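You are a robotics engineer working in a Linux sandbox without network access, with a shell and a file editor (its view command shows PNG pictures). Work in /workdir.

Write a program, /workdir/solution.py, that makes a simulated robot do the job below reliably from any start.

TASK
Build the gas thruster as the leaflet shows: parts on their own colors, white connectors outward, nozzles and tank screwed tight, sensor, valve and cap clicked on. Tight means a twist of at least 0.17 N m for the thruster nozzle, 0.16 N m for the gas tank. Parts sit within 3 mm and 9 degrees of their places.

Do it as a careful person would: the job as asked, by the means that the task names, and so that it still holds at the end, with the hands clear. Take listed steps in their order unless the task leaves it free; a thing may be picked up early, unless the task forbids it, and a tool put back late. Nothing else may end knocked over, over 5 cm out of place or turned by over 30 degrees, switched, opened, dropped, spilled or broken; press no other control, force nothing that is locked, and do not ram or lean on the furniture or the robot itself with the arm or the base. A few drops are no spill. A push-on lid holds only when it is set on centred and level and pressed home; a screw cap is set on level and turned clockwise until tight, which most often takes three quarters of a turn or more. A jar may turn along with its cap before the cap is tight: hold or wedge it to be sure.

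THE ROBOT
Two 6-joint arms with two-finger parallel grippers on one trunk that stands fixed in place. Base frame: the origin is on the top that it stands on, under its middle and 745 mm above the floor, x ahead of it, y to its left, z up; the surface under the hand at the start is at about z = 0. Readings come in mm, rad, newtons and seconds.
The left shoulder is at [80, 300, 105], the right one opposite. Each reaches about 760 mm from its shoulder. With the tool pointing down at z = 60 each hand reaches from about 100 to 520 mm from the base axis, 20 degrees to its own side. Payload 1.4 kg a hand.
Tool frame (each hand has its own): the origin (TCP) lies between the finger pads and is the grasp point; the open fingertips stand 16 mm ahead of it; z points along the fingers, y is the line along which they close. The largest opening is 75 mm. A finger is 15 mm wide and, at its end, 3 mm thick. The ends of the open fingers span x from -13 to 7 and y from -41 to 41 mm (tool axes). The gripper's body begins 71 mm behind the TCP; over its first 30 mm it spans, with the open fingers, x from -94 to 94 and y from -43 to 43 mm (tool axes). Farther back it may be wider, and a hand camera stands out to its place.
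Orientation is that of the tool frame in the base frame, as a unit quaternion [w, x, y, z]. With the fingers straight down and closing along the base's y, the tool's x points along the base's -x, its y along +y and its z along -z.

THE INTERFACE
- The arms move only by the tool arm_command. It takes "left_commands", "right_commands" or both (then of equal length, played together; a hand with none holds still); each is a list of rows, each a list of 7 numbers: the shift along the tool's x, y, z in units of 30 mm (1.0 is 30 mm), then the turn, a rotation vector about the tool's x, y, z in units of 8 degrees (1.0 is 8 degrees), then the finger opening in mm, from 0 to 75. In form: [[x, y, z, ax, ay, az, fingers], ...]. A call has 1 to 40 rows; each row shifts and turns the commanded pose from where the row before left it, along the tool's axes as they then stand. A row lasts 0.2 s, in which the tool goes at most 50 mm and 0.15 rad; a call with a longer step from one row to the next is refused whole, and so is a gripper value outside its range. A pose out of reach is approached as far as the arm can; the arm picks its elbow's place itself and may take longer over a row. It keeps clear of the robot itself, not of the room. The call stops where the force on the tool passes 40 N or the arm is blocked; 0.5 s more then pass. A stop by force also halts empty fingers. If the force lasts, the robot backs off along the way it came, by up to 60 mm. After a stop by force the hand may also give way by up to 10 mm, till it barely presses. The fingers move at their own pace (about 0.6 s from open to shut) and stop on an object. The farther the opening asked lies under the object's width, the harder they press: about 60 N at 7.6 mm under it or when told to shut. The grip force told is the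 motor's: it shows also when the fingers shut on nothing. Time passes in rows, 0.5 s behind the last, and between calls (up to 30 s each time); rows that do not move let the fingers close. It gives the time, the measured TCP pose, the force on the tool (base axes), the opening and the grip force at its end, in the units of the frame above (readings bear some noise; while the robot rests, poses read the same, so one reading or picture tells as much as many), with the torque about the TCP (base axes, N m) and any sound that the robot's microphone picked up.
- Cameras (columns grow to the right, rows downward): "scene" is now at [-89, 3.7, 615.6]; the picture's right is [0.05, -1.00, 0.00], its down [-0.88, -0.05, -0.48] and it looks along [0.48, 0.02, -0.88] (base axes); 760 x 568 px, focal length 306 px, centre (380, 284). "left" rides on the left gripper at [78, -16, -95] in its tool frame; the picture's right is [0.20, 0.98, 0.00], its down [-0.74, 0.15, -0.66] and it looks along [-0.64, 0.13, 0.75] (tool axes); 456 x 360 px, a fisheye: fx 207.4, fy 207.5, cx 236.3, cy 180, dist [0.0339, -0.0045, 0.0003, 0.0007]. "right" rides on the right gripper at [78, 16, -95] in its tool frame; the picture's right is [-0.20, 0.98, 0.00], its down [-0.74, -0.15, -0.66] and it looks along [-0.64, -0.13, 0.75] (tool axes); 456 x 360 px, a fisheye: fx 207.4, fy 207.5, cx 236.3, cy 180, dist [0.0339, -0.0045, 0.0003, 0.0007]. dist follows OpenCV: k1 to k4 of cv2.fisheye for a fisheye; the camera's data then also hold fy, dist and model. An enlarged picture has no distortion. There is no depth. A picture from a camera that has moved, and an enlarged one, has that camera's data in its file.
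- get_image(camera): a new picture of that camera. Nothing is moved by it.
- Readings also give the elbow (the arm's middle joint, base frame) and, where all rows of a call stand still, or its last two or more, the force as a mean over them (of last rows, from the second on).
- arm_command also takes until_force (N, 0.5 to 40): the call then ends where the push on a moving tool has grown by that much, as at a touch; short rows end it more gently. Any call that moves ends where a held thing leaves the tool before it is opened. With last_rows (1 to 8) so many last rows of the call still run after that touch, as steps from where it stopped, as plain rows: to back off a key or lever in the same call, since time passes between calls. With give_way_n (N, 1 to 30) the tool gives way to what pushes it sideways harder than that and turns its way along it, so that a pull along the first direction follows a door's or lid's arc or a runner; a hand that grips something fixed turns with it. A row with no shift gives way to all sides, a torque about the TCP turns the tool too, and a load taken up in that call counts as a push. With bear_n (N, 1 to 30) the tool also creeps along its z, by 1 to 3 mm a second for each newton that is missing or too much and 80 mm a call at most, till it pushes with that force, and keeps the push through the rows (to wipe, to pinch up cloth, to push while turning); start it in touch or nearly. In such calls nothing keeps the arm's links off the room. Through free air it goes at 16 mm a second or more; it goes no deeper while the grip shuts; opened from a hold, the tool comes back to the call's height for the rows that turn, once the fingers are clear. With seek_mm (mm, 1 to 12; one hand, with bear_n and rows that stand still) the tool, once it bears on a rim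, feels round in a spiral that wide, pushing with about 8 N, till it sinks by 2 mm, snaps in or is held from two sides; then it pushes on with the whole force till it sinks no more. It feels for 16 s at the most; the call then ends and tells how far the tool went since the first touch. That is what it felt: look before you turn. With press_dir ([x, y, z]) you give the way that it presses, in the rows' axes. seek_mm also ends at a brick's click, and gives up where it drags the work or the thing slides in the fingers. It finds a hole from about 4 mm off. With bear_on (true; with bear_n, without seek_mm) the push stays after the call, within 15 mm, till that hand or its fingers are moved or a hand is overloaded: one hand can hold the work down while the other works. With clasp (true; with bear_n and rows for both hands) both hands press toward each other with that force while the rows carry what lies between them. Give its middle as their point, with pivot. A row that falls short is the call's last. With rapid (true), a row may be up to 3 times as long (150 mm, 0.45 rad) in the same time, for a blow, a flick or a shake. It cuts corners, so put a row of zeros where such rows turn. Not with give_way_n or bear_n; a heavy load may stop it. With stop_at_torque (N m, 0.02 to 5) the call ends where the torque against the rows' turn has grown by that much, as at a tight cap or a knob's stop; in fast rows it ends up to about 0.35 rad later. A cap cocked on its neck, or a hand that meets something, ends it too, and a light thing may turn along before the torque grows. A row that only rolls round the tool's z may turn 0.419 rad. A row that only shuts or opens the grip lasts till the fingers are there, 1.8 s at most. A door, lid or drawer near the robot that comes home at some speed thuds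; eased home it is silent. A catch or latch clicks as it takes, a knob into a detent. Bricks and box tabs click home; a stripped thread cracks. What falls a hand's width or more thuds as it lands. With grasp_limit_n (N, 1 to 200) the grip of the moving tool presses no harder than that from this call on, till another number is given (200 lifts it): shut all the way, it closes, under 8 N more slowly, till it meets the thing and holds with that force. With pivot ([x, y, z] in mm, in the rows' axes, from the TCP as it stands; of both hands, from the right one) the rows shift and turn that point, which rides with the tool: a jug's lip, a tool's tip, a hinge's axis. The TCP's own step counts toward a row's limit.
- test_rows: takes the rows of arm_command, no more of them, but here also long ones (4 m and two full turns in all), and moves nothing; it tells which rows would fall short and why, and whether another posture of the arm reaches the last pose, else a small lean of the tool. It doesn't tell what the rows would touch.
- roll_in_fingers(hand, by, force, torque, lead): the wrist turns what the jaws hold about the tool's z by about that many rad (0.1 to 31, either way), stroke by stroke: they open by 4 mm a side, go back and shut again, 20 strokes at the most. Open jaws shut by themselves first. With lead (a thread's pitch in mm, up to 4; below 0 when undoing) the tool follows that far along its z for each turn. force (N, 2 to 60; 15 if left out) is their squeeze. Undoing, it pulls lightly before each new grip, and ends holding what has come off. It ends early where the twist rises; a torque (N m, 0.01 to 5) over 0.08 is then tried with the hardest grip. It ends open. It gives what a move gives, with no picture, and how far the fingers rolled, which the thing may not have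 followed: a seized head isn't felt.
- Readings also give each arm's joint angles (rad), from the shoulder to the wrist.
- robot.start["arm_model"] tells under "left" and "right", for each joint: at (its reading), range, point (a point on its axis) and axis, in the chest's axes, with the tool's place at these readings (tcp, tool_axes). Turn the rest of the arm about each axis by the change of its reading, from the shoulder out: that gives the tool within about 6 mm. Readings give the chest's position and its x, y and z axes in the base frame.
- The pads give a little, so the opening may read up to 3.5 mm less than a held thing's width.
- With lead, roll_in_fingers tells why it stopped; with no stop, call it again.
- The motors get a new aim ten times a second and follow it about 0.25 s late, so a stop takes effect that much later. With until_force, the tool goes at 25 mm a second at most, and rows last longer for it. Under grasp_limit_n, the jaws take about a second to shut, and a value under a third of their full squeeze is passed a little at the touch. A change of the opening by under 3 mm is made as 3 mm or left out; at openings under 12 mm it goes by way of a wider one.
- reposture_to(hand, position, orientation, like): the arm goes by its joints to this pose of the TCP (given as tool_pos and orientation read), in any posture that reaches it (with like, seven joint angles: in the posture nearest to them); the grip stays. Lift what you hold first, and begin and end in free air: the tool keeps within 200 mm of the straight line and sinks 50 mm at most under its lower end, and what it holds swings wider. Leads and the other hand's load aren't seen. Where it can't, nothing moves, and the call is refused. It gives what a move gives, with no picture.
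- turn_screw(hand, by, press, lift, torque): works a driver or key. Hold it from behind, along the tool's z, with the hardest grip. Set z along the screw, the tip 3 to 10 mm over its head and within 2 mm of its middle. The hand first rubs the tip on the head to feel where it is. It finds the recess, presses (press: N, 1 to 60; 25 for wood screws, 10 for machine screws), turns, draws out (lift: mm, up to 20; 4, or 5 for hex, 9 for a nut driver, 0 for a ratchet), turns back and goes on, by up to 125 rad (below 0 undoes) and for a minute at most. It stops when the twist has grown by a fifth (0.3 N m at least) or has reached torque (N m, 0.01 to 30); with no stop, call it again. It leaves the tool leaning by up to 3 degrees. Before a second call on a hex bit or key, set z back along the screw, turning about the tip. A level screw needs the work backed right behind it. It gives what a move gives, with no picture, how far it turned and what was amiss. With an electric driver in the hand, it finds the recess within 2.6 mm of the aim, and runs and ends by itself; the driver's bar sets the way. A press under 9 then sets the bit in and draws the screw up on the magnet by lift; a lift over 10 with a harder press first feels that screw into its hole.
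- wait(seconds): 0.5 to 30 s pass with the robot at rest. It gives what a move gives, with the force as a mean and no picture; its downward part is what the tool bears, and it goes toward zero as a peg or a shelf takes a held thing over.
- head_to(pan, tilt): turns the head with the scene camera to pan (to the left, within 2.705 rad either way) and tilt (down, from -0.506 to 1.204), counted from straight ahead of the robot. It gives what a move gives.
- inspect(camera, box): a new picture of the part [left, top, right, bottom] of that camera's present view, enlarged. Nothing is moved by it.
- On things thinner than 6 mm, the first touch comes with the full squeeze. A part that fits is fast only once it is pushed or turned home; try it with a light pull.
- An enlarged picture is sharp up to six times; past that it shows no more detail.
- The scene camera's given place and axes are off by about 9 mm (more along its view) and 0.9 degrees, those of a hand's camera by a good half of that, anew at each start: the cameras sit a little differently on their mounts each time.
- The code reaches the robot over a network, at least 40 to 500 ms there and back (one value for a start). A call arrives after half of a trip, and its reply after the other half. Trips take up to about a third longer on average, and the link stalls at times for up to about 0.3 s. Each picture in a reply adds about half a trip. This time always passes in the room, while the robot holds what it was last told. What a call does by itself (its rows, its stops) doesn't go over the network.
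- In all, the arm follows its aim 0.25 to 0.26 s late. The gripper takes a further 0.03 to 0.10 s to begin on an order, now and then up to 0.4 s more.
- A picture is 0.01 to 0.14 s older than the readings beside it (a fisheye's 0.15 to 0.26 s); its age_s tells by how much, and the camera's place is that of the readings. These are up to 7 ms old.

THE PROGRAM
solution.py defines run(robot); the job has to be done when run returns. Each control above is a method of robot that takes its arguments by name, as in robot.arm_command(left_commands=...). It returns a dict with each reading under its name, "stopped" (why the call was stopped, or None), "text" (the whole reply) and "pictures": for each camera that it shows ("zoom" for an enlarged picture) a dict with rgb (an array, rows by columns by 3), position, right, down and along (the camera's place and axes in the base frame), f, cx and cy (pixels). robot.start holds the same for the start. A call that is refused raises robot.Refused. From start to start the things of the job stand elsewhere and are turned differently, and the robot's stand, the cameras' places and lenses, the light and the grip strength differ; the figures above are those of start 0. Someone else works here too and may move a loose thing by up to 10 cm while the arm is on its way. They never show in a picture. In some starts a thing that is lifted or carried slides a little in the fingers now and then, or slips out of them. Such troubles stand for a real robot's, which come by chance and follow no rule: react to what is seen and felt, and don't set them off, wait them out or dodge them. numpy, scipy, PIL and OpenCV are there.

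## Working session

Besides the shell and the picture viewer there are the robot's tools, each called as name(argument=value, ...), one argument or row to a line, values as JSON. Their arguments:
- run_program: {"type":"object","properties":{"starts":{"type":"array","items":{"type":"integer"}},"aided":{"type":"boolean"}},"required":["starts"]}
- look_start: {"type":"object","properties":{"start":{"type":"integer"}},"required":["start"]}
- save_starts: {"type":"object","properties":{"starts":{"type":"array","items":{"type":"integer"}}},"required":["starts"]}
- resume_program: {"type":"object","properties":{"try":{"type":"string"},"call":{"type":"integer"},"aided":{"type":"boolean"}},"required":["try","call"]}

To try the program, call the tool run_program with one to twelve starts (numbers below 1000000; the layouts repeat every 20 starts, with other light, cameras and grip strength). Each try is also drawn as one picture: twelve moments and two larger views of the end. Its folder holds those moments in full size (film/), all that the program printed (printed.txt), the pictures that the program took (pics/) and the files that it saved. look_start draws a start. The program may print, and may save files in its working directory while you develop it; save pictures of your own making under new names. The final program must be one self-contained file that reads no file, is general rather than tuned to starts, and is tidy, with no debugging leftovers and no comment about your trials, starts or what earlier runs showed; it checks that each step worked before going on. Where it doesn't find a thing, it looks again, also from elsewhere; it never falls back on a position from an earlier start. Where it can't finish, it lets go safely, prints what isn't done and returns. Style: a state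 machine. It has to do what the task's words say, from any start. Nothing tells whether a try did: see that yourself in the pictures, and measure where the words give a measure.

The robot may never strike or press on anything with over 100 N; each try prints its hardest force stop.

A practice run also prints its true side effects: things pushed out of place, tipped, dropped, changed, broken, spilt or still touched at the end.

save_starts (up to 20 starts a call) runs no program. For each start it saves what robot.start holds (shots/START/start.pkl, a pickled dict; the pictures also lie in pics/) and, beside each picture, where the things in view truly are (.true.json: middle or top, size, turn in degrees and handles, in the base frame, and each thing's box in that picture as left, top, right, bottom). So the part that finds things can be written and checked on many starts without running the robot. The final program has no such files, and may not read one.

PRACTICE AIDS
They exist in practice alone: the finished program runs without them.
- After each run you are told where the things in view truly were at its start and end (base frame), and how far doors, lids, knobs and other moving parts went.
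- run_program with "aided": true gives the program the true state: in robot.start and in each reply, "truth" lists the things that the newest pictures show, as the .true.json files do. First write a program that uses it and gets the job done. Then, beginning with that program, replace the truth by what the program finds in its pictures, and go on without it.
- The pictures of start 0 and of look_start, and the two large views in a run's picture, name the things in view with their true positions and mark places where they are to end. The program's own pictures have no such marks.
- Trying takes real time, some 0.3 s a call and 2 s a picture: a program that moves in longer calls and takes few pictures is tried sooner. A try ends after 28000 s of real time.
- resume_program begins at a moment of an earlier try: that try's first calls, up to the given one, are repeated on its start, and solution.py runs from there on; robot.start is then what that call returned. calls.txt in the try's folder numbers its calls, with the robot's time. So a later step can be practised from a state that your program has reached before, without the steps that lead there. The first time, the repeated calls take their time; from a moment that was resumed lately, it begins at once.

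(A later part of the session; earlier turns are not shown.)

```bash
cd /workdir; cat src/30_vision.py src/40_kinematics.py
```

```text
# ---------------------------------------------------------------- vision

class Picture:
    """A picture with its camera; the frame's axes are right, down and along the view."""

    def __init__(self, data, frame=None):
        self.rgb = cv2.GaussianBlur(np.asarray(data["rgb"], np.float32), (0, 0), 0.8)
        self.size = np.array(self.rgb.shape[1::-1])
        self.lens = Lens(data)
        self.frame = camera_frame(data) if frame is None else frame

    @property
    def eye(self):
        return self.frame[:3, 3]

    def project(self, points):
        return self.lens.project(carry(inverse(self.frame), points))

    def rays(self, pixels):
        return self.lens.rays(pixels) @ self.frame[:3, :3].T

    def on_level(self, pixels, height):
        rays = self.rays(pixels)
        return self.eye + rays * (height - self.eye[2]) / np.minimum(rays[..., 2:], -1e-3)

    def shows(self, pixels, border=3):
        return np.all((pixels > border) & (pixels < self.size - border), -1)

    def sample(self, pixels, image=None):
        grid = (pixels.reshape(-1, pixels.shape[-2], 2) - 0.5).astype(np.float32)
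        values = cv2.remap(self.rgb if image is None else image, grid, None, cv2.INTER_LINEAR,
                           borderMode=cv2.BORDER_REPLICATE)
        return values.reshape(*pixels.shape[:-1], -1)

    def trace(self, shape, frame, blockers):
        """A shape's edges here: points, normals, contrasts, pixels and pixels per mm of normal."""
        points, normals, contrasts = shape.edges(frame, self.eye, blockers)
        pixels = self.project(points)
        steps = (self.project(points + 0.1 * normals) - pixels) / 0.1
        keep = self.shows(pixels)
        return points[keep], normals[keep], contrasts[keep], pixels[keep], steps[keep]


class Lens:
    def __init__(self, data):
        self.focal, self.centre = data["f"], np.array([data["cx"], data["cy"]])
        self.bend = np.array(data["dist"]) if data.get("model") == "fisheye" else None

    def project(self, points):
        flat, depth = points[..., :2], points[..., 2:]
        if self.bend is None:
            return self.centre + self.focal * flat / np.maximum(depth, 1e-3)
        angle = np.arctan2(np.linalg.norm(flat, axis=-1, keepdims=True), depth)
        return self.centre + self.focal * unit(flat) * self.bent(angle)

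    def bent(self, angle):
        return angle * np.polyval([*self.bend[::-1], 1], angle ** 2)

    def rays(self, pixels):
        flat = (np.asarray(pixels, float) - self.centre) / self.focal
        if self.bend is None:
            return unit(np.concatenate([flat, np.ones_like(flat[..., :1])], -1))
        angles = np.linspace(0, 1.7, 200)
        angle = np.interp(np.linalg.norm(flat, axis=-1, keepdims=True), self.bent(angles), angles)
        return np.concatenate([unit(flat) * np.sin(angle), np.cos(angle)], -1)


def camera_frame(data):
    axes = np.array([data["right"], data["down"], data["along"]], float).T
    return pose(data["position"], Rotation.from_matrix(axes).as_matrix())


def edge_strength(slopes, levels, contrasts):
    """How well colour slopes across edges agree with their contrasts, relative to the light."""
    signed = -np.sum(slopes * contrasts, -1)
    strength = np.where(contrasts.any(-1), signed, 0.55 * np.linalg.norm(slopes, axis=-1))
    return strength / (levels + 40)


def search(picture, shape, frame, radius, blockers=(), blur=2.0):
    """Slide the shape over the level it stands on, by up to radius; gives best pose and score."""
    points, _, contrasts, pixels, steps = picture.trace(shape, frame, blockers)
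    if len(points) < 12:
        return frame, 0.0
    pick = np.linspace(0, len(points) - 1, min(len(points), 160)).astype(int)
    points, contrasts, across = points[pick], contrasts[pick], unit(steps[pick])
    spacing = max(blur / np.median(np.linalg.norm(steps, axis=1)), radius / 30)
    blur = max(blur, 0.6 * spacing * np.median(np.linalg.norm(steps, axis=1)))
    ticks = np.arange(-radius, radius + spacing, spacing)
    shifts = np.array([(x, y, 0) for x in ticks for y in ticks if math.hypot(x, y) <= radius])
    image = cv2.GaussianBlur(picture.rgb, (0, 0), blur)
    pixels = picture.project(points + shifts[:, None])
    outer, inner = (picture.sample(pixels + s * blur * across, image) for s in (1, -1))
    strength = edge_strength(outer - inner, (outer + inner).mean(-1) / 2, contrasts)
    scores = np.mean(np.tanh(np.maximum(strength, 0) / 0.15) * picture.shows(pixels), 1)
    return shifted(frame, shifts[np.argmax(scores)]), float(scores.max())


def find_edges(picture, pixels, across, contrasts, window):
    """For each edge sample: how many pixels off the nearest clear edge lies, and its strength."""
    offsets = np.arange(-window - 3, window + 3.1, 0.5)
    lines = pixels[:, None] + offsets[:, None] * across[:, None]
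    sideways = (across[:, ::-1] * (-1.5, 1.5))[:, None]
    colours = sum(picture.sample(lines + k * sideways) for k in (-1, 0, 1)) / 3
    slopes = 2 * gaussian_filter1d(colours, 1.5, axis=1, order=1)
    strength = edge_strength(slopes, colours.mean((1, 2))[:, None], contrasts[:, None])[:, 5:-5]
    offsets, rows = offsets[5:-5], np.arange(len(pixels))
    before, here, after = strength[:, :-2], strength[:, 1:-1], strength[:, 2:]
    peaks = np.where((here >= before) & (here > after), here, 0)
    best = np.argmax(np.sqrt(np.maximum(peaks, 0)) * np.exp(-0.8 * (offsets[1:-1] / window) ** 2), 1)
    before, here, after = before[rows, best], here[rows, best], after[rows, best]
    fine = 0.25 * (before - after) / np.minimum(before - 2 * here + after, -1e-9)
    return offsets[best + 1] + np.clip(fine, -0.5, 0.5), peaks[rows, best]


@dataclass
class Fit:
    frame: np.ndarray
    information: np.ndarray
    support: float
    count: int


def fit(pictures, shape, frame, deviation, blockers=(), windows=(10, 7, 5, 3, 3), prior=None):
    """Settle a shape's edges on those of the pictures; deviation is that of the prior pose."""
    prior = frame if prior is None else prior
    stiffness = np.diag(1 / deviation ** 2)
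    for window in windows:
        gains, offsets, trust = [], [], []
        for picture in pictures:
            points, normals, contrasts, pixels, steps = picture.trace(shape, frame, blockers)
            if len(points) == 0:
                continue
            offset, strength = find_edges(picture, pixels, unit(steps), contrasts, window)
            lever = np.hstack([normals, np.cross(points - frame[:3, 3], normals)])
            gains.append(lever * np.linalg.norm(steps, axis=1)[:, None])
            offsets.append(offset)
            trust.append(np.clip((strength - 0.008) / 0.025, 0, 1))
        if not gains:
            return Fit(frame, np.zeros((6, 6)), 0.0, 0)
        gains, offsets, trust = np.vstack(gains), np.concatenate(offsets), np.concatenate(trust)
        pull, twist = stiffness @ difference(prior, frame), np.zeros(6)
        for scale in np.geomspace(window, max(0.25 * window, 0.9), 8):
            weights = trust / (1 + ((offsets - gains @ twist) / scale) ** 2) ** 2
            weighted = gains.T * weights / EDGE_NOISE ** 2
            twist = np.linalg.solve(weighted @ gains + stiffness, weighted @ offsets + pull)
        frame = nudged(frame, twist)
    agree = trust * (np.abs(offsets - gains @ twist) < 1.2)
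    return Fit(frame, weighted @ gains, float(agree.mean()), int(agree.sum()))


EDGE_NOISE = 1.5  # pixels, allowing for neighbouring samples erring alike


# ---------------------------------------------------------------- kinematics

JOINTS = [0, 1, 3, 4, 5, 6]  # the readings that belong to real joints
STRAIGHT_ELBOW = 0.3
MASSES = np.array([1.4, 1.45, 0.4, 0.9])  # kg: upper arm, forearm, wrist, hand
MASS_PLACES = np.array([[0, 0.5, 0.5, 0, 0, 0, 0], [0, 0, 0.35, 0.65, 0, 0, 0],
                        [0, 0, 0, 0, 1, 0, 0], [0, 0, 0, 0, 0, 0.7, 0.3]])  # from the joints and the TCP


class Chain:
    """An arm's joints as the robot's model gives them; all methods take stacks of postures."""

    def __init__(self, start, hand):
        model = start["arm_model"][hand]
        chest = pose(start["chest position"], np.array(start["chest axes"]).T)
        self.zero, self.range = np.array(model["at"])[JOINTS], np.array(model["range"])[JOINTS]
        self.range[2, 0] = STRAIGHT_ELBOW
        self.points = carry(chest, model["point"])[JOINTS]
        self.axes = unit(np.array(model["axis"])[JOINTS] @ chest[:3, :3].T)
        self.tool = chest @ pose(model["tcp"], Rotation.from_matrix(
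            np.array(model["tool_axes"]).T).as_matrix())
        self.foot = self.points[0] * (1, 1, 0)
        self.screws = np.zeros((6, 4, 4))
        self.screws[:, :3, :3] = np.cross(np.eye(3), self.axes[:, None])
        self.screws[:, :3, 3] = np.cross(self.points, self.axes)

    def forward(self, joints):
        """The tool's pose, and each joint's point and axis."""
        turns = (joints - self.zero)[..., None, None]
        steps = np.eye(4) + np.sin(turns) * self.screws + (1 - np.cos(turns)) * (self.screws @ self.screws)
        for index in range(1, 6):
            steps[..., index, :, :] = steps[..., index - 1, :, :] @ steps[..., index, :, :]
        points = (steps[..., :3, :3] @ self.points[..., None])[..., 0] + steps[..., :3, 3]
        axes = (steps[..., :3, :3] @ self.axes[..., None])[..., 0]
        return steps[..., 5, :, :] @ self.tool, points, axes

    def solve(self, targets, seed=None):
        """Joints for tool poses, and by how much each misses its pose."""
        wrists = (targets @ inverse(self.tool) @ [*self.points[5], 1])[:, :3] - self.foot
        joints = np.tile([0.0, 0.6, 1.4, 0.9, math.pi / 2, 0.0] if seed is None else seed, (len(targets), 1))
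        joints[:, 0] = np.arctan2(wrists[:, 1], wrists[:, 0]) * self.axes[0, 2]
        live, miss = np.arange(len(targets)), np.zeros(len(targets))
        for _ in range(20):
            tools, points, axes = self.forward(joints[live])
            turn = rotation_vector(targets[live, :3, :3] @ tools[:, :3, :3].transpose(0, 2, 1))
            error = np.hstack([targets[live, :3, 3] - tools[:, :3, 3], 200 * turn])
            gains = np.concatenate([np.cross(axes, tools[:, None, :3, 3] - points), 200 * axes], 2)
            step = np.linalg.solve(gains @ gains.transpose(0, 2, 1) + 30 * np.eye(6),
                                   gains @ error[..., None])[..., 0]
            joints[live] += step / np.maximum(1, np.abs(step).max(1, keepdims=True) / 0.5)
            joints[:, 2], joints[:, 5] = np.maximum(joints[:, 2], STRAIGHT_ELBOW), wrap(joints[:, 5])
            miss[live] = np.linalg.norm(error, axis=1)
            live = live[miss[live] > 0.05]
            if len(live) == 0:
                break
        return joints, miss

    def room(self, joints):
        """How many rad the joint is from its limit that is nearest to one."""
        return np.minimum(joints - self.range[:, 0], self.range[:, 1] - joints).min(-1)

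    def loads(self, joints):
        """The torque of the arm's own weight about each joint, in N m."""
        tool, points, axes = self.forward(joints)
        centres = MASS_PLACES @ np.concatenate([points, tool[..., None, :3, 3]], -2)
        moments = np.cross(centres[..., None, :, :] - points[..., None, :], -9.81e-3 * MASSES[:, None] * UP)
        return np.einsum("jm,...jmk,...jk->...j", np.arange(6)[:, None] <= [1, 2, 3, 5], moments, axes)


class Belief:
    """A Kalman filter over named groups of unknowns."""

    def __init__(self):
        self.slots, self.mean, self.covariance = {}, np.zeros(0), np.zeros((0, 0))

    def __getitem__(self, key):
        return self.mean[self.slots[key]]

    def reset(self, key, mean, deviation):
        if key not in self.slots:
            self.slots[key] = len(self.mean) + np.arange(len(mean))
            self.mean = np.pad(self.mean, (0, len(mean)))
            self.covariance = np.pad(self.covariance, (0, len(mean)))
        slot = self.slots[key]
        self.mean[slot], self.covariance[slot], self.covariance[:, slot] = mean, 0, 0
        self.loosen(key, deviation)

    def loosen(self, key, deviation):
        self.covariance[self.slots[key], self.slots[key]] += np.square(deviation)

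    def update(self, keys, residual, noise, gate=30.0):
        """Take in that residual(*groups) is zero but for noise; refuses what seems unlikely."""
        slot = np.concatenate([self.slots[key] for key in keys])
        cuts = np.cumsum([len(self.slots[key]) for key in keys])[:-1]
        mean = self.mean
        for _ in range(2):
            error = residual(*np.split(mean[slot], cuts))
            gains = np.array([residual(*np.split(mean[slot] + step, cuts)) - error
                              for step in 1e-5 * np.eye(len(slot))]).T / 1e-5
            error = error + gains @ (self.mean - mean)[slot]
            link = self.covariance[:, slot] @ gains.T
            weight = np.linalg.inv(gains @ link[slot] + noise)
            mean = self.mean - link @ weight @ error
        if error @ weight @ error > gate:
            return False
        self.mean, self.covariance = mean, self.covariance - link @ weight @ link.T
        self.covariance = (self.covariance + self.covariance.T) / 2
        return True


# An arm's errors: its foot's twist, joint offsets, sag per N m, and its camera's twist.
FOOT, OFFSETS, SAG, MOUNT = slice(0, 6), slice(6, 12), slice(12, 18), slice(18, 24)
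ARM_ERRORS = np.concatenate([np.zeros(12), np.radians([0, 0.05, 0.08, 0.3, 1.05, 0]), np.zeros(6)])
ARM_DEVIATION = np.concatenate([spread(3, (0.4, 1.2, 0.4)), np.radians([1.5, 0.7, 0.7, 2, 2, 2]),
                                np.radians([0.001, 0.03, 0.08, 0.15, 0.3, 0.001]), spread(5, 0.6)])
```

```bash
cd /workdir; cat src/50_robot.py src/60_world.py
```

```text
# ---------------------------------------------------------------- the robot

DEAD_BAND = np.array([3.0, 5.0, 5.0, 4.0, 3.5, 3.5]) / 1000  # rad by which a joint trails its aim


class Trouble(Exception):
    """A step did not go as it should."""


class Rig:
    """The robot's calls, its newest readings and what is believed of its errors."""

    def __init__(self, robot):
        self.robot, self.readings, self.belief = robot, robot.start, Belief()
        self.head = Head(self)
        self.arms = [Arm(self, "left"), Arm(self, "right")]

    def call(self, name, **arguments):
        try:
            reply = getattr(self.robot, name)(**arguments)
        except self.robot.Refused as refusal:
            raise Trouble(f"{name} was refused: {refusal}") from refusal
        if "left_tool_pos" in reply:
            self.readings = reply
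        return reply


class Camera:
    """A camera whose true place follows from the told one and from its errors in the belief."""

    def __init__(self, rig, name):
        self.rig, self.name = rig, name
        data = rig.robot.start["pictures"][name]
        self.lens, self.limits = Lens(data), np.array(data["rgb"].shape[1::-1])

    @property
    def errors(self):
        return self.rig.belief[self]

    def develop(self, data):
        picture = Picture(data)
        picture.camera, picture.locate = self, self.locator(picture.frame)
        picture.frame = picture.locate(self.errors)
        return picture

    def zoom(self, pixel, half):
        """An enlarged picture round a pixel; half is half its height in pixels of the plain view."""
        limits = self.limits
        half = np.minimum(max(half, np.max(limits / self.aspect) / 12) * self.aspect, limits / 2)
        pixel = np.clip(pixel, half, limits - half)
        corners = [int(round(value)) for value in (*(pixel - half), *(pixel + half))]
        return self.develop(self.rig.call("inspect", camera=self.name, box=corners)["pictures"]["zoom"])

    def look(self, point, radius):
        """An enlarged picture of a ball in the room."""
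        local = carry(inverse(self.view), point)
        rim = local + radius * np.array([heading(angle) for angle in np.arange(8) * math.tau / 8])
        pixels = self.lens.project(rim)
        return self.zoom(self.lens.project(local), np.max(np.ptp(pixels, axis=0) / self.aspect) / 2)


class Head(Camera):
    aspect = np.array([4 / 3, 1])

    def __init__(self, rig):
        super().__init__(rig, "scene")
        self.told = camera_frame(rig.robot.start["pictures"]["scene"])
        rig.belief.reset(self, np.zeros(6), spread((6, 6, 10), 0.8))

    @property
    def view(self):
        return self.locator(self.told)(self.errors)

    def locator(self, told):
        self.told = told
        return lambda errors: told @ nudged(np.eye(4), errors)


class Arm(Camera):
    """One arm with its hand and camera. Joints are as they are read; poses are the true ones."""
    aspect = np.ones(2)

    def __init__(self, rig, name):
        super().__init__(rig, name)
        self.chain = Chain(rig.robot.start, name)
        self.mount = inverse(self.told_tool) @ camera_frame(rig.robot.start["pictures"][name])
        rig.belief.reset(self, ARM_ERRORS, ARM_DEVIATION)
        self.aim, self.aim_known = self.joints, False
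        self.opening, self.load, self.grip = 75.0, None, None  # grip: the load's pose in the tool

    def reading(self, name):
        return self.rig.readings[f"{self.name}_{name}"]

    @property
    def told_tool(self):
        w, x, y, z = self.reading("orientation")
        return pose(self.reading("tool_pos"), Rotation.from_quat([x, y, z, w]).as_matrix())

    @property
    def joints(self):
        return self.refined(self.told_tool)

    def refined(self, told_tool):
        """The joint readings, made finer with a told pose of the tool."""
        rough = np.array(self.reading("joint angles"))[JOINTS]
        joints, miss = self.chain.solve(told_tool[None], rough)
        return joints[0] if miss[0] < 0.5 and np.abs(joints[0] - rough).max() < 0.05 else rough

    @property
    def tool(self):
        return self.forward(self.joints)[0]

    @property
    def view(self):
        return self.tool @ self.true_mount(self.errors)

    def true_mount(self, errors):
        return self.mount @ nudged(np.eye(4), errors[MOUNT])

    def foot_error(self, errors):
        return nudged(pose(self.chain.foot), errors[FOOT]) @ pose(-self.chain.foot)

    def locator(self, told):
        joints = self.refined(told @ inverse(self.mount))
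        return lambda errors: self.forward(joints, errors)[0] @ self.true_mount(errors)

    def forward(self, joints, errors=None):
        """The tool's true pose and the joints' true points."""
        errors = self.errors if errors is None else errors
        tools, points, _ = self.chain.forward(joints + errors[OFFSETS] + errors[SAG] * self.chain.loads(joints))
        foot = self.foot_error(errors)
        return foot @ tools, carry(foot, points)

    def solve(self, targets):
        """Joints that put the tool truly at these poses, and their room (below 0: out of reach)."""
        errors = self.errors
        joints, miss = self.chain.solve(inverse(self.foot_error(errors)) @ np.asarray(targets))
        joints = joints - errors[OFFSETS]
        joints = joints - errors[SAG] * self.chain.loads(joints)
        return joints, np.where(miss < 0.5, self.chain.room(joints), -1.0)

    def blockers(self):
        """The parts of the hand that may hide things from a camera."""
        tool, gap = self.tool, self.reading("finger_gap")
        return [(BODY_SHAPE, tool)] + [(shape, tool @ pose((0, side * gap / 2, 0)))
                                       for side, shape in FINGER_SHAPES.items()]

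    def take_aim(self):
        """Make the commanded pose known again, by commanding the pose that the tool has."""
        joints = self.joints
        try:
            self.rig.call("reposture_to", hand=self.name, position=list(self.reading("tool_pos")),
                          orientation=list(self.reading("orientation")),
                          like=list(self.reading("joint angles")))
            self.aim, self.aim_known = joints, True
        except Trouble:
            self.aim_known = False

    def command(self, rows, **options):
        reply = self.rig.call("arm_command", **{f"{self.name}_commands": rows}, **options)
        if reply["stopped"] or "bear_n" in options:
            self.aim, self.aim_known = self.joints, False
        return reply

    def follow(self, postures, rest=0, **options):
        """Aim at the postures, one a row, and then rest for some rows; gives the last reply."""
        postures = np.vstack([self.aim, *postures])
        postures = np.vstack([postures, np.repeat(postures[-1:], rest, 0)])
        tools = self.chain.forward(postures)[0]
        steps = [inverse(before) @ after for before, after in zip(tools, tools[1:])]
        rows = [[*(step[:3, 3] / 30).round(6).tolist(),
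                 *(np.degrees(rotation_vector(step[:3, :3])) / 8).round(6).tolist(), float(self.opening)]
                for step in steps]
        for first in range(0, len(rows), 40):
            self.aim = postures[min(first + 40, len(rows))]
            reply = self.command(rows[first:first + 40], **options)
            if reply["stopped"]:
                break
        return reply

    def move(self, postures, rest=0):
        """Follow the postures through free air."""
        stopped = self.follow(postures, rest)["stopped"]
        if stopped:
            raise Trouble(f"the {self.name} arm {stopped}")

    def line(self, target, step, turn=0.08):
        """Postures that lead the tool straight to the target, at most step mm and turn rad apart."""
        tool = self.tool
        twist = difference(target, tool)
        count = math.ceil(max(np.linalg.norm(twist[:3]) / step, np.linalg.norm(twist[3:]) / turn, 1e-3))
        postures, room = self.solve([nudged(tool, twist * (index + 1) / count) for index in range(count)])
        if room.min() < 0:
            raise Trouble(f"the {self.name} arm cannot reach that far")
        return postures

    def leading(self, posture, before, lead):
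        """How far the aim has to lead each joint for it to get from before to the posture."""
        way = np.sign(posture - before) * (np.abs(posture - before) > 0.0007)
        return np.where(way == 0, lead, way * np.maximum(way * lead, DEAD_BAND))

    def slide(self, target, step=8.0, rest=0):
        """Go straight to a pose nearby, leading the joints by their friction."""
        joints, postures = self.joints, self.line(target, step)
        self.move(postures + self.leading(postures[-1], joints, self.aim - joints), rest)

    def settle(self, target, tolerance=0.5, tries=4):
        """Correct until the TCP rests within the tolerance of the target; gives what is left."""
        for _ in range(tries):
            if self.distance(target) < tolerance:
                break
            self.slide(target, 2.0, rest=1)
        return self.distance(target)

    def distance(self, target):
        twist = difference(target, self.tool)
        return max(np.linalg.norm(twist[:3]), 40 * np.linalg.norm(twist[3:]))

    def set_fingers(self, opening, **options):
        self.opening = opening
        return self.follow([], rest=2, **options)

    def row_direction(self, direction):
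        """A true direction in the axes of the rows."""
        tool = self.tool
        here, there = self.chain.forward(self.solve([tool, shifted(tool, 5 * direction)])[0])[0]
        return unit((inverse(here) @ there)[:3, 3]).round(4).tolist()

    def press(self, direction, force, rows=5, **options):
        """Creep along a true direction until the tool bears on something with that force."""
        return self.follow([], rest=rows, bear_n=force, press_dir=self.row_direction(direction), **options)


# ---------------------------------------------------------------- the world

LEAFLET_LEAN = math.radians(27)
LEAFLET_BULKS = [box((0, -212, -60), (175, 212, 300)).at(pose(matrix=rotation((0, LEAFLET_LEAN, 0)))),
                 box((200, -900, 0), (600, 900, 900))]  # the leaflet, and the wall behind it


class Thing:
    """The manifold or a part. A loose one has its x, y and yaw in the belief."""

    def __init__(self, world, kind, frame, deviation=10.0):
        self.world, self.kind = world, kind
        self.put(frame, deviation)

    def put(self, frame, deviation):
        self.seat = None  # its pose on the manifold, once it sits there
        level = frame[:3, 0] if abs(frame[2, 0]) < 0.7 else np.cross(frame[:3, 1], UP)
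        place = [frame[0, 3], frame[1, 3], math.atan2(level[1], level[0])]
        self.rest = inverse(self.placed(place, np.eye(4))) @ frame
        self.world.rig.belief.reset(self, place, self.deviation(deviation))

    def deviation(self, distance):
        turns = not self.kind.round or abs(self.rest[2, 2]) < 0.7
        return [distance, distance, distance / 40 if turns else 1e-6]

    def loosen(self, distance):
        self.world.rig.belief.loosen(self, self.deviation(distance))

    def placed(self, place, rest):
        return upright(place[0], place[1], 0, place[2]) @ rest

    @property
    def holder(self):
        return next((arm for arm in self.world.rig.arms if arm.load is self), None)

    @property
    def frame(self):
        if self.holder:
            return self.holder.tool @ self.holder.grip
        if self.seat is not None:
            return self.world.manifold.frame @ self.seat
        return self.placed(self.world.rig.belief[self], self.rest)

    @property
    def centre(self):
        return carry(self.frame, (0, 0, min(self.kind.height, 30 + self.kind.height / 4) / 2))


class World:
    """What is known of the things on the table."""

    def __init__(self, rig):
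        self.rig, self.manifold, self.parts = rig, None, []
        self.fixtures = [column(48, 0, 40, (-90, 0)), column(30, 0, 700, (-90, 0))]
        self.clutter = []
        self.seen = []  # points where parts have stood

    @property
    def things(self):
        return [self.manifold, *self.parts] if self.manifold else list(self.parts)

    def covers(self, points, margin):
        """Which points lie over the stretch of table between the arms and the kit, or within margin."""
        corners = [arm.chain.foot for arm in self.rig.arms] + self.seen + [thing.centre for thing in self.things]
        planes = ConvexHull(np.array(corners)[:, :2]).equations
        return (points[:, :2] @ planes[:, :2].T + planes[:, 2]).max(1) < margin

    def assembly(self):
        """The manifold with all that sits on it."""
        return Group([(MANIFOLD.shape, np.eye(4))]
                     + [(part.kind.shape, part.seat) for part in self.parts if part.seat is not None])

    def blockers(self, picture, thing):
        """What may hide some of a thing in a picture."""
        sight = thing.centre - picture.eye
        reach = 160 if thing is self.manifold else 70
        found = []
        for other in self.things:
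            if other is thing or (thing is self.manifold and other.seat is not None):
                continue
            off = other.centre - picture.eye
            off = off - sight * np.clip(off @ sight / (sight @ sight), 0, 1)
            if np.linalg.norm(off) < reach + (100 if other is self.manifold else 0):
                found.append((other.kind.shape, other.frame))
        arms = [picture.camera] if picture.camera in self.rig.arms else self.rig.arms
        return found + [blocker for arm in arms for blocker in arm.blockers()]

    def obstacles(self, arm, ignoring=()):
        bulks = self.fixtures + self.clutter
        for thing in self.things:
            if thing not in ignoring and not thing.holder:
                frame = thing.frame
                bulks += [bulk.at(frame) for bulk in thing.kind.bulks]
        for other in self.rig.arms:
            if other is not arm:
                balls = arm_balls(other, *other.forward(other.joints[None]), other.opening)[0]
                bulks += [column(r + 20, z - r - 20, z + r + 20, (x, y)) for x, y, z, r in balls if r > 17]
                bulks.append(column(65, 0, 150, other.chain.foot[:2]))
        return bulks

    def observe(self, picture, thing, found):
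        """Take a sighting into the belief; gives the thing's pose as that picture has it."""
        seen = inverse(picture.frame) @ found.frame
        lever = np.eye(6)
        lever[:3, 3:] = -np.cross(np.eye(3), found.frame[:3, 3] - picture.eye)
        noise = np.linalg.inv(found.information + np.diag(spread(1e-4, 1)))
        noise += lever @ np.diag(spread(0.5, 0.12) ** 2) @ lever.T
        if thing is not self.manifold:
            sight = np.concatenate([found.frame[:3, 3] - picture.eye, np.zeros(3)])
            noise += np.outer(sight, sight) * 0.012 ** 2 + np.diag(spread(0.2, 2.5) ** 2)

        def residual(errors, place):
            return difference(picture.locate(errors) @ seen, thing.placed(place, thing.rest))

        if not self.rig.belief.update([picture.camera, thing], residual, noise):
            thing.loosen(40)
            if not self.rig.belief.update([picture.camera, thing], residual, noise, gate=45):
                return None
        picture.frame = picture.locate(picture.camera.errors)
        return picture.frame @ seen


def arm_balls(arm, tools, points, opening, load=None):
    """For each posture, balls (x, y, z, radius) that fill the arm, its hand and a load's balls."""
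    local = hand_balls(opening, arm.mount)
    local = local if load is None else np.vstack([load, local])
    centres = local[:, :3] @ tools[:, :3, :3].transpose(0, 2, 1) + tools[:, None, :3, 3]
    links = [(1, part, 40) for part in (0.3, 0.5, 0.75)] + [(2, part, 46) for part in (0, 0.25, 0.5, 0.75)]
    links += [(3, 0, 42), (3, 1, 42)]
    along = [points[:, joint] * (1 - part) + points[:, joint + 1] * part for joint, part, _ in links]
    centres = np.concatenate([np.stack(along, 1), centres], 1)
    radii = np.concatenate([[radius for *_, radius in links], local[:, 3]])
    return np.concatenate([centres, np.broadcast_to(radii[:, None], (*centres.shape[:2], 1))], 2)


def gaps(arm, joints, opening, obstacles, load=None, horizon=30.0):
    """For each posture, the gaps to the table, to the arm itself and to each obstacle."""
    tools, points = arm.forward(joints)
    balls = arm_balls(arm, tools, points, opening, load)
    centres, radii = balls[..., :3], balls[0, :, 3]
    result = np.full((len(joints), 2 + len(obstacles)), horizon)
    result[:, 0] = (centres[..., 2] - radii).min(1)
    shoulder = np.broadcast_to(arm.chain.foot + [[0, 0, 35], [0, 0, 105]], (len(joints), 2, 3))
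    own = np.concatenate([shoulder, centres[:, :7]], 1)
    large = np.flatnonzero(radii > 5)[9:]
    apart = np.linalg.norm(centres[:, large, None] - own[:, None], axis=-1) - radii[large, None]
    body = centres[:, -6] - arm.chain.foot
    palm = (tools @ PALM.T)[:, :3].transpose(0, 2, 1) - TRUNK
    palm[..., 2] = np.maximum(palm[..., 2], 0)
    result[:, 1] = np.min([(apart - OWN_RADII).min((1, 2)), np.linalg.norm(palm, axis=-1).min(1) - 126,
                           corner_distance(np.hypot(body[:, 0], body[:, 1]) - 148, body[:, 2] - 270)], 0)
    middles = (centres.min(0) + centres.max(0)) / 2
    reaches = np.linalg.norm(centres - middles, axis=-1).max(0) + radii + horizon
    for index, bulk in enumerate(obstacles):
        near = bulk.distance(middles) < reaches
        if near.any():
            result[:, 2 + index] = (bulk.distance(centres[:, near]) - radii[near]).min(1)
    return np.minimum(result, horizon)


OWN_RADII = np.array([62, 63, 45, 42, 42, 46, 40, 35, 25])
PALM = np.array([[-38, 0, -54, 1], [17, 0, -76, 1]])  # points of the tool that the robot keeps off its trunk
TRUNK = np.array([-45, 0, 107])
```

```bash
cd /workdir; cat src/80_planning.py src/85_handling.py
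```

```text
# ---------------------------------------------------------------- planning

TOOL_DOWN = pose(matrix=np.diag([-1.0, 1.0, -1.0]))
SPINS = 24  # ways round a round part that are tried
TILTS = (0, 12, 24, 36, 44, 50, -12, -24, -34)  # degrees; above 0 the camera sinks
TRANSIT = np.array([0.0, -0.1, 1.6, 1.05, math.pi / 2, 0.0])


@dataclass(frozen=True)
class Grasp:
    """The tool at a part: at what height, leaning how far, and from which side (degrees)."""
    kind: Kind
    level: float
    tilt: float
    spin: float

    @property
    def across(self):
        """Whether the fingers close on a coil's connector."""
        return not self.kind.round and self.spin % 180 != 0

    @property
    def width(self):
        return 33 if self.across else self.kind.width

    @property
    def frame(self):
        return (upright(4.5 * self.across, 0, self.level, math.radians(self.spin)) @ TOOL_DOWN
                @ pose(matrix=rotation((0, -math.radians(self.tilt), 0))) @ pose((0, 0, -PAD)))

    @property
    def family(self):
        """Grasps of one family hold a part alike."""
        return self.level, self.tilt, 0 if self.kind.round else self.spin


@dataclass
class Hold:
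    """An arm's way to hold a part where it stands, lies or sits."""
    arm: Arm
    grasp: Grasp
    place: np.ndarray
    cost: float
    stroke: float = 0.0  # how far the part can be turned clockwise from there

    @property
    def tool(self):
        return self.place @ self.grasp.frame


def all_grasps(kind, tilts, levels):
    spins = range(0, 360, 360 // SPINS if kind.round else 90)
    return [Grasp(kind, level, tilt, spin) for level in levels for tilt in tilts for spin in spins]


def retreat(tool, place, kind):
    """The shift that takes the fingers from a part on the table to well clear of it."""
    top = carry(place, [(0, 0, 0), (0, 0, kind.height)])[:, 2].max() + kind.width / 2 * (place[2, 2] < 0.7)
    return 8 * UP - tool[:3, 2] * min(top - tool[2, 3] + 26, 70)


def find_holds(world, thing, place, grasps, entry=None, strokes=False):
    """The best hold of each arm and family. With an entry, the part comes from so far above."""
    tools = np.array([place @ grasp.frame for grasp in grasps])
    level = np.flatnonzero((np.abs(tools[:, 2, 1]) < 0.15) & (tools[:, 2, 2] < -0.45))
    ways = np.array([entry * UP if entry else retreat(tool, place, thing.kind) for tool in tools])
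    holds = {}
    for arm in world.rig.arms:
        costs = np.full(len(grasps), np.inf)
        if len(level) and np.linalg.norm(place[:3, 3] - arm.chain.foot) < 780:
            opening = max(grasps[index].width for index in level) + (8 if entry else 12)
            costs[level] = rate_ways(arm, tools[level], ways[level], opening, world.obstacles(arm, [thing]))
        for index in np.flatnonzero(np.isfinite(costs)):
            grasp, stroke = grasps[index], 0
            cost = costs[index] + (abs(grasp.tilt) / (12 if entry else 30)) ** 1.5 + 2 * grasp.across
            cost += 0.5 * (grasp.level != thing.kind.levels[0])
            if strokes:
                ahead = costs[index - index % SPINS + (index - np.arange(1, 11)) % SPINS]
                stroke = int(np.argmin(np.append(ahead < STROKE_COST, False)))
                cost += 12 / (stroke + 0.1) + np.mean(ahead[:stroke]) / 2 if stroke > 1 else np.inf
            key = (arm, grasp.family)
            if cost < (holds[key].cost if key in holds else np.inf):
                holds[key] = Hold(arm, grasp, place, cost, stroke * math.tau / SPINS)
    return holds


STROKE_COST = 5.0


def rate_ways(arm, tools, ways, opening, obstacles):
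    """What it costs to move the tool from each pose along its way; infinite where it cannot."""
    costs, live = np.zeros(len(tools)), np.arange(len(tools))
    for part in (0, 1, 0.5):
        poses = tools[live].copy()
        poses[:, :3, 3] += part * ways[live]
        joints, room = arm.solve(poses)
        live, joints, room = live[room > 0.07], joints[room > 0.07], room[room > 0.07]
        if len(live) == 0:
            break
        gap = gaps(arm, joints, opening, obstacles)
        cost = 0.08 / room + 0.3 * np.maximum(1.1 - joints[:, 2], 0) / (joints[:, 2] - 0.2) * 4
        cost += 3 * np.exp(-np.maximum(gap[:, 1:], 0) / 5).sum(1) + 0.05 * joints[:, 5] ** 2
        costs[live] = np.maximum(costs[live], cost)
        live = live[gap.min(1) > 1.5]
    result = np.full(len(tools), np.inf)
    result[live] = costs[live]
    return result


def rows_between(arm, first, last):
    """Postures from one to the other, close enough for a row each, easing in and out."""
    probes = first + np.linspace(0, 1, 9)[:, None] * (last - first)
    tools = arm.chain.forward(probes)[0]
    twists = np.array([difference(after, before) for before, after in zip(tools, tools[1:])])
    rows = 8 * max(np.linalg.norm(twists[:, :3], axis=1).max() / 38,
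                   np.linalg.norm(twists[:, 3:], axis=1).max() / 0.135, 0.01)
    speeds = np.array([0.5, *np.ones(max(0, math.ceil(rows) - 1)), 0.5])
    return first + (np.cumsum(speeds) / speeds.sum())[:, None] * (last - first)


def escapes(arm, joints):
    """Postures that lie higher and nearer to the arm's foot than this one."""
    tool = arm.forward(joints)[0]
    outward = unit((tool[:3, 3] - arm.chain.foot) * (1, 1, 0))
    poses = [nudged(tool, np.concatenate([rise * UP - back * outward, lean * np.cross(outward, UP)]))
             for rise, back, lean in ((30, 0, 0), (65, 0, 0), (105, 0, 0), (40, 30, 0.1), (75, 40, 0.25),
                                      (120, 20, 0.4), (110, 110, 0.1), (70, 150, -0.15), (60, -40, 0))]
    postures, room = arm.solve(poses)
    raised = [[joints[0], shoulder, *TRANSIT[2:5], joints[5]] for shoulder in (-0.1, -0.45)]
    return [joints, *postures[room > 0.05], *np.array(raised)]


def plan_path(world, arm, goal, ignoring=()):
    """Postures, one a row, that take the arm and its load to the goal clear of everything."""
    obstacles, load = world.obstacles(arm, ignoring), None
    if arm.load:
        load = part_balls(arm.load.kind)
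        load[:, :3] = carry(arm.grip, load[:, :3])
    opening = max(arm.opening, arm.reading("finger_gap"))
    start = arm.joints
    ends = arm.forward(np.array([start, goal]))[0][:, :3, 3]
    end_gaps = gaps(arm, np.array([start, goal]), opening, obstacles, load)

    def is_free(first, last, margin):
        postures = rows_between(arm, first, last)
        postures = np.vstack([postures, (postures + np.vstack([first, postures[:-1]])) / 2])
        away = np.linalg.norm(arm.forward(postures)[0][:, None, :3, 3] - ends, axis=-1)
        needed = np.minimum((end_gaps - 1.5 + away[..., None] / 8).min(1), margin)
        needed[:, 1] = np.minimum(needed[:, 1], 4)
        return (gaps(arm, postures, opening, obstacles, load) >= needed).all()

    for margin in (18, 9):
        if is_free(start, goal, margin):
            return rows_between(arm, start, goal)
        outs = [way for way in escapes(arm, start) if is_free(start, way, margin)]
        ins = [way for way in escapes(arm, goal) if is_free(way, goal, margin)]
        routes = [[start, out, back, goal] for out in outs for back in ins]
        for route in sorted(routes, key=lambda stops: np.abs(np.diff(stops, axis=0)[:, :5]).sum()):
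            if is_free(route[1], route[2], margin):
                return np.vstack([rows_between(arm, first, last) for first, last in zip(route, route[1:])
                                  if first is not last])
    raise Trouble(f"the {arm.name} arm finds no clear way")


def viewpoints(world, arm, count):
    """Postures, as unlike each other as may be, from which the hand's camera sees the manifold."""
    centre = world.manifold.centre
    toward = centre - arm.chain.foot
    poses = []
    for turn, reach, tilt, lean, roll in itertools.product(
            (-0.6, -0.3, 0, 0.3, 0.6), (190, 260, 330, 400, 470), (0, 0.35, 0.7), (-0.3, 0, 0.3),
            (-1.5, -0.7, 0, 0.7, 1.5)):
        bearing = math.atan2(toward[1], toward[0]) + turn
        frame = upright(*(arm.chain.foot + reach * heading(bearing))[:2], 135, bearing) @ TOOL_DOWN
        poses.append(frame @ pose(matrix=rotation((0, -tilt, 0)) @ rotation((lean, 0, 0)) @ rotation((0, 0, roll))))
    poses = np.array(poses)
    cameras = poses @ arm.mount
    local = np.einsum("nij,ni->nj", cameras[:, :3, :3], centre - cameras[:, :3, 3])
    distance, pixels = np.linalg.norm(local, axis=1), arm.lens.project(local)
    rim = 207 * 75 / distance
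    seen = (np.abs(pixels[:, 0] - 236) + rim < 170) & (pixels[:, 1] - rim > 20) & (pixels[:, 1] + rim < 205)
    seen &= world.covers(poses[:, :3, 3], 40)
    joints, room = arm.solve(poses[seen])
    joints, distance = joints[room > 0.1], distance[seen][room > 0.1]
    clear = gaps(arm, joints, arm.opening, world.obstacles(arm), horizon=40)
    clear = (clear[:, 2:].min(1) > 30) & (clear[:, 1] > 10)
    joints, distance = joints[clear], distance[clear]
    joints = joints[distance < max(330, np.sort(distance)[:25].max())]
    chosen = [joints[np.argmin(distance[distance < max(330, np.sort(distance)[:25].max())])]]
    while len(chosen) < count:
        apart = np.linalg.norm((joints[:, None] - chosen) * (2, 1, 1, 1, 2, 0.7), axis=-1).min(1)
        chosen.append(joints[np.argmax(apart)])
    return [chosen[0], *sorted(chosen[1:], key=lambda posture: posture[5])]


# ---------------------------------------------------------------- handling

class Lost(Trouble):
    """A thing is not where it was believed to be."""


def travel(world, arm, tool, ignoring=()):
    """Take the tool to a pose by a clear way."""
    joints, room = arm.solve([tool])
    if room[0] < 0:
        raise Trouble(f"the {arm.name} arm cannot reach that far")
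    go(world, arm, joints[0], ignoring)


def go(world, arm, posture, ignoring=()):
    if not arm.aim_known:
        arm.take_aim()
    arm.move(plan_path(world, arm, posture, ignoring), rest=2)


def sight(world, picture, thing, radius, tilt=1.0):
    """Fit a thing within radius of where it is believed to be; None if it isn't there."""
    shape = world.assembly() if thing is world.manifold else thing.kind.shape
    blockers, frame, best = world.blockers(picture, thing), thing.frame, None
    turns = (0,) if thing.kind.round or radius < 12 else (0, 0.06, -0.06, 0.15, -0.15)
    for turn in turns:
        start, _ = search(picture, shape, nudged(frame, np.array([0, 0, 0, 0, 0, turn])), radius, blockers, 3.0)
        deviation = spread((radius, radius, 1 + 3 * tilt), (tilt, tilt, 0.01 if thing.kind.round else 5))
        found = fit([picture], shape, start, deviation, blockers, (14, 10, 7, 5, 3, 3))
        best = found if best is None or found.count > best.count else best
        if best.support > 0.75:
            break
    return best if best.support > 0.5 and best.count >= 25 else None


def check(world, arm, thing, radius=8.0, tilt=0.5):
    """Look at a thing with a hand's camera; gives its pose as seen from there."""
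    size = 105 if thing is world.manifold else 0.75 * max(thing.kind.height, thing.kind.width)
    picture = arm.look(thing.centre, size + radius)
    found = sight(world, picture, thing, radius, tilt)
    frame = found and world.observe(picture, thing, found)
    if frame is None:
        raise Lost(f"the {thing.kind.name} is not where it was")
    return frame


def calibrate(world, arm):
    """Learn an arm's errors from looks at the manifold."""
    seen = 0
    for posture in viewpoints(world, arm, 8):
        try:
            go(world, arm, posture)
            check(world, arm, world.manifold, *((40, 4) if seen < 1 else (20, 2)))
            seen += 1
        except Trouble:
            continue
    return seen


def check_load(world, arm):
    """Measure how the load sits in the fingers."""
    part, tool = arm.load, arm.tool
    picture = arm.look(part.centre, 0.7 * max(part.kind.height, part.kind.width) + 3)
    picture.frame = arm.true_mount(arm.errors)
    blockers = [(shape, inverse(tool) @ frame) for shape, frame in arm.blockers()]
    centre = pose((0, 0, part.kind.height / 2))
    shape, prior, down = Group([(part.kind.shape, inverse(centre))]), arm.grip @ centre, -tool[2, :3]
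    deviation = spread((2, 0.7, 2.5), (1, 4, 0.01 if part.kind.round else 1.5))
    fits = [fit([picture], shape, nudged(prior, np.array([*(slide * down), 0, pitch, 0])), deviation, blockers,
                (10, 7, 5, 3, 3), prior) for slide in (0, 1.5, 3, 5, 8) for pitch in (0, -0.07, 0.07)]
    found = max(fits, key=lambda one: one.support - 0.02 * np.linalg.norm(difference(one.frame, prior) / deviation))
    if found.support < 0.45:
        raise Lost(f"the {part.kind.name} is not in the fingers as it was")
    arm.grip = found.frame @ inverse(centre)


def pick(world, part, hold):
    """Grip a part that stands on the table and lift it clear."""
    arm, grasp = hold.arm, hold.grasp
    arm.opening = min(75, grasp.width + 12)
    way = retreat(hold.tool, hold.place, part.kind)
    travel(world, arm, shifted(hold.tool, way))
    check(world, arm, part)
    tool = part.frame @ grasp.frame
    if arm.distance(shifted(tool, way)) > 3:
        arm.slide(shifted(tool, way))
    arm.slide(shifted(tool, 0.3 * way))
    arm.slide(tool, 4.0, rest=1)
    arm.settle(tool, 0.8, 3)
    arm.set_fingers(0)
    if not grasp.width - 5 < arm.reading("finger_gap") < grasp.width + 2:
        raise Lost(f"the fingers did not close on the {part.kind.name}")
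    grip = inverse(arm.tool) @ part.frame
    arm.load, arm.grip = part, shifted(grip, (0, -carry(grip, grasp.frame[:3, 3] * (grasp.across, grasp.across, 1))[1], 0))
    tool = arm.tool
    arm.slide(shifted(tool, 8 * UP), 4.0)
    arm.slide(shifted(tool, way), 12.0, rest=2)
    check_load(world, arm)


def align(world, arm, seat, height, place):
    """Bring the load's foot to a height above its seat on the manifold, which is seen at place."""
    return place @ seat @ pose(height * UP) @ inverse(arm.grip)
```

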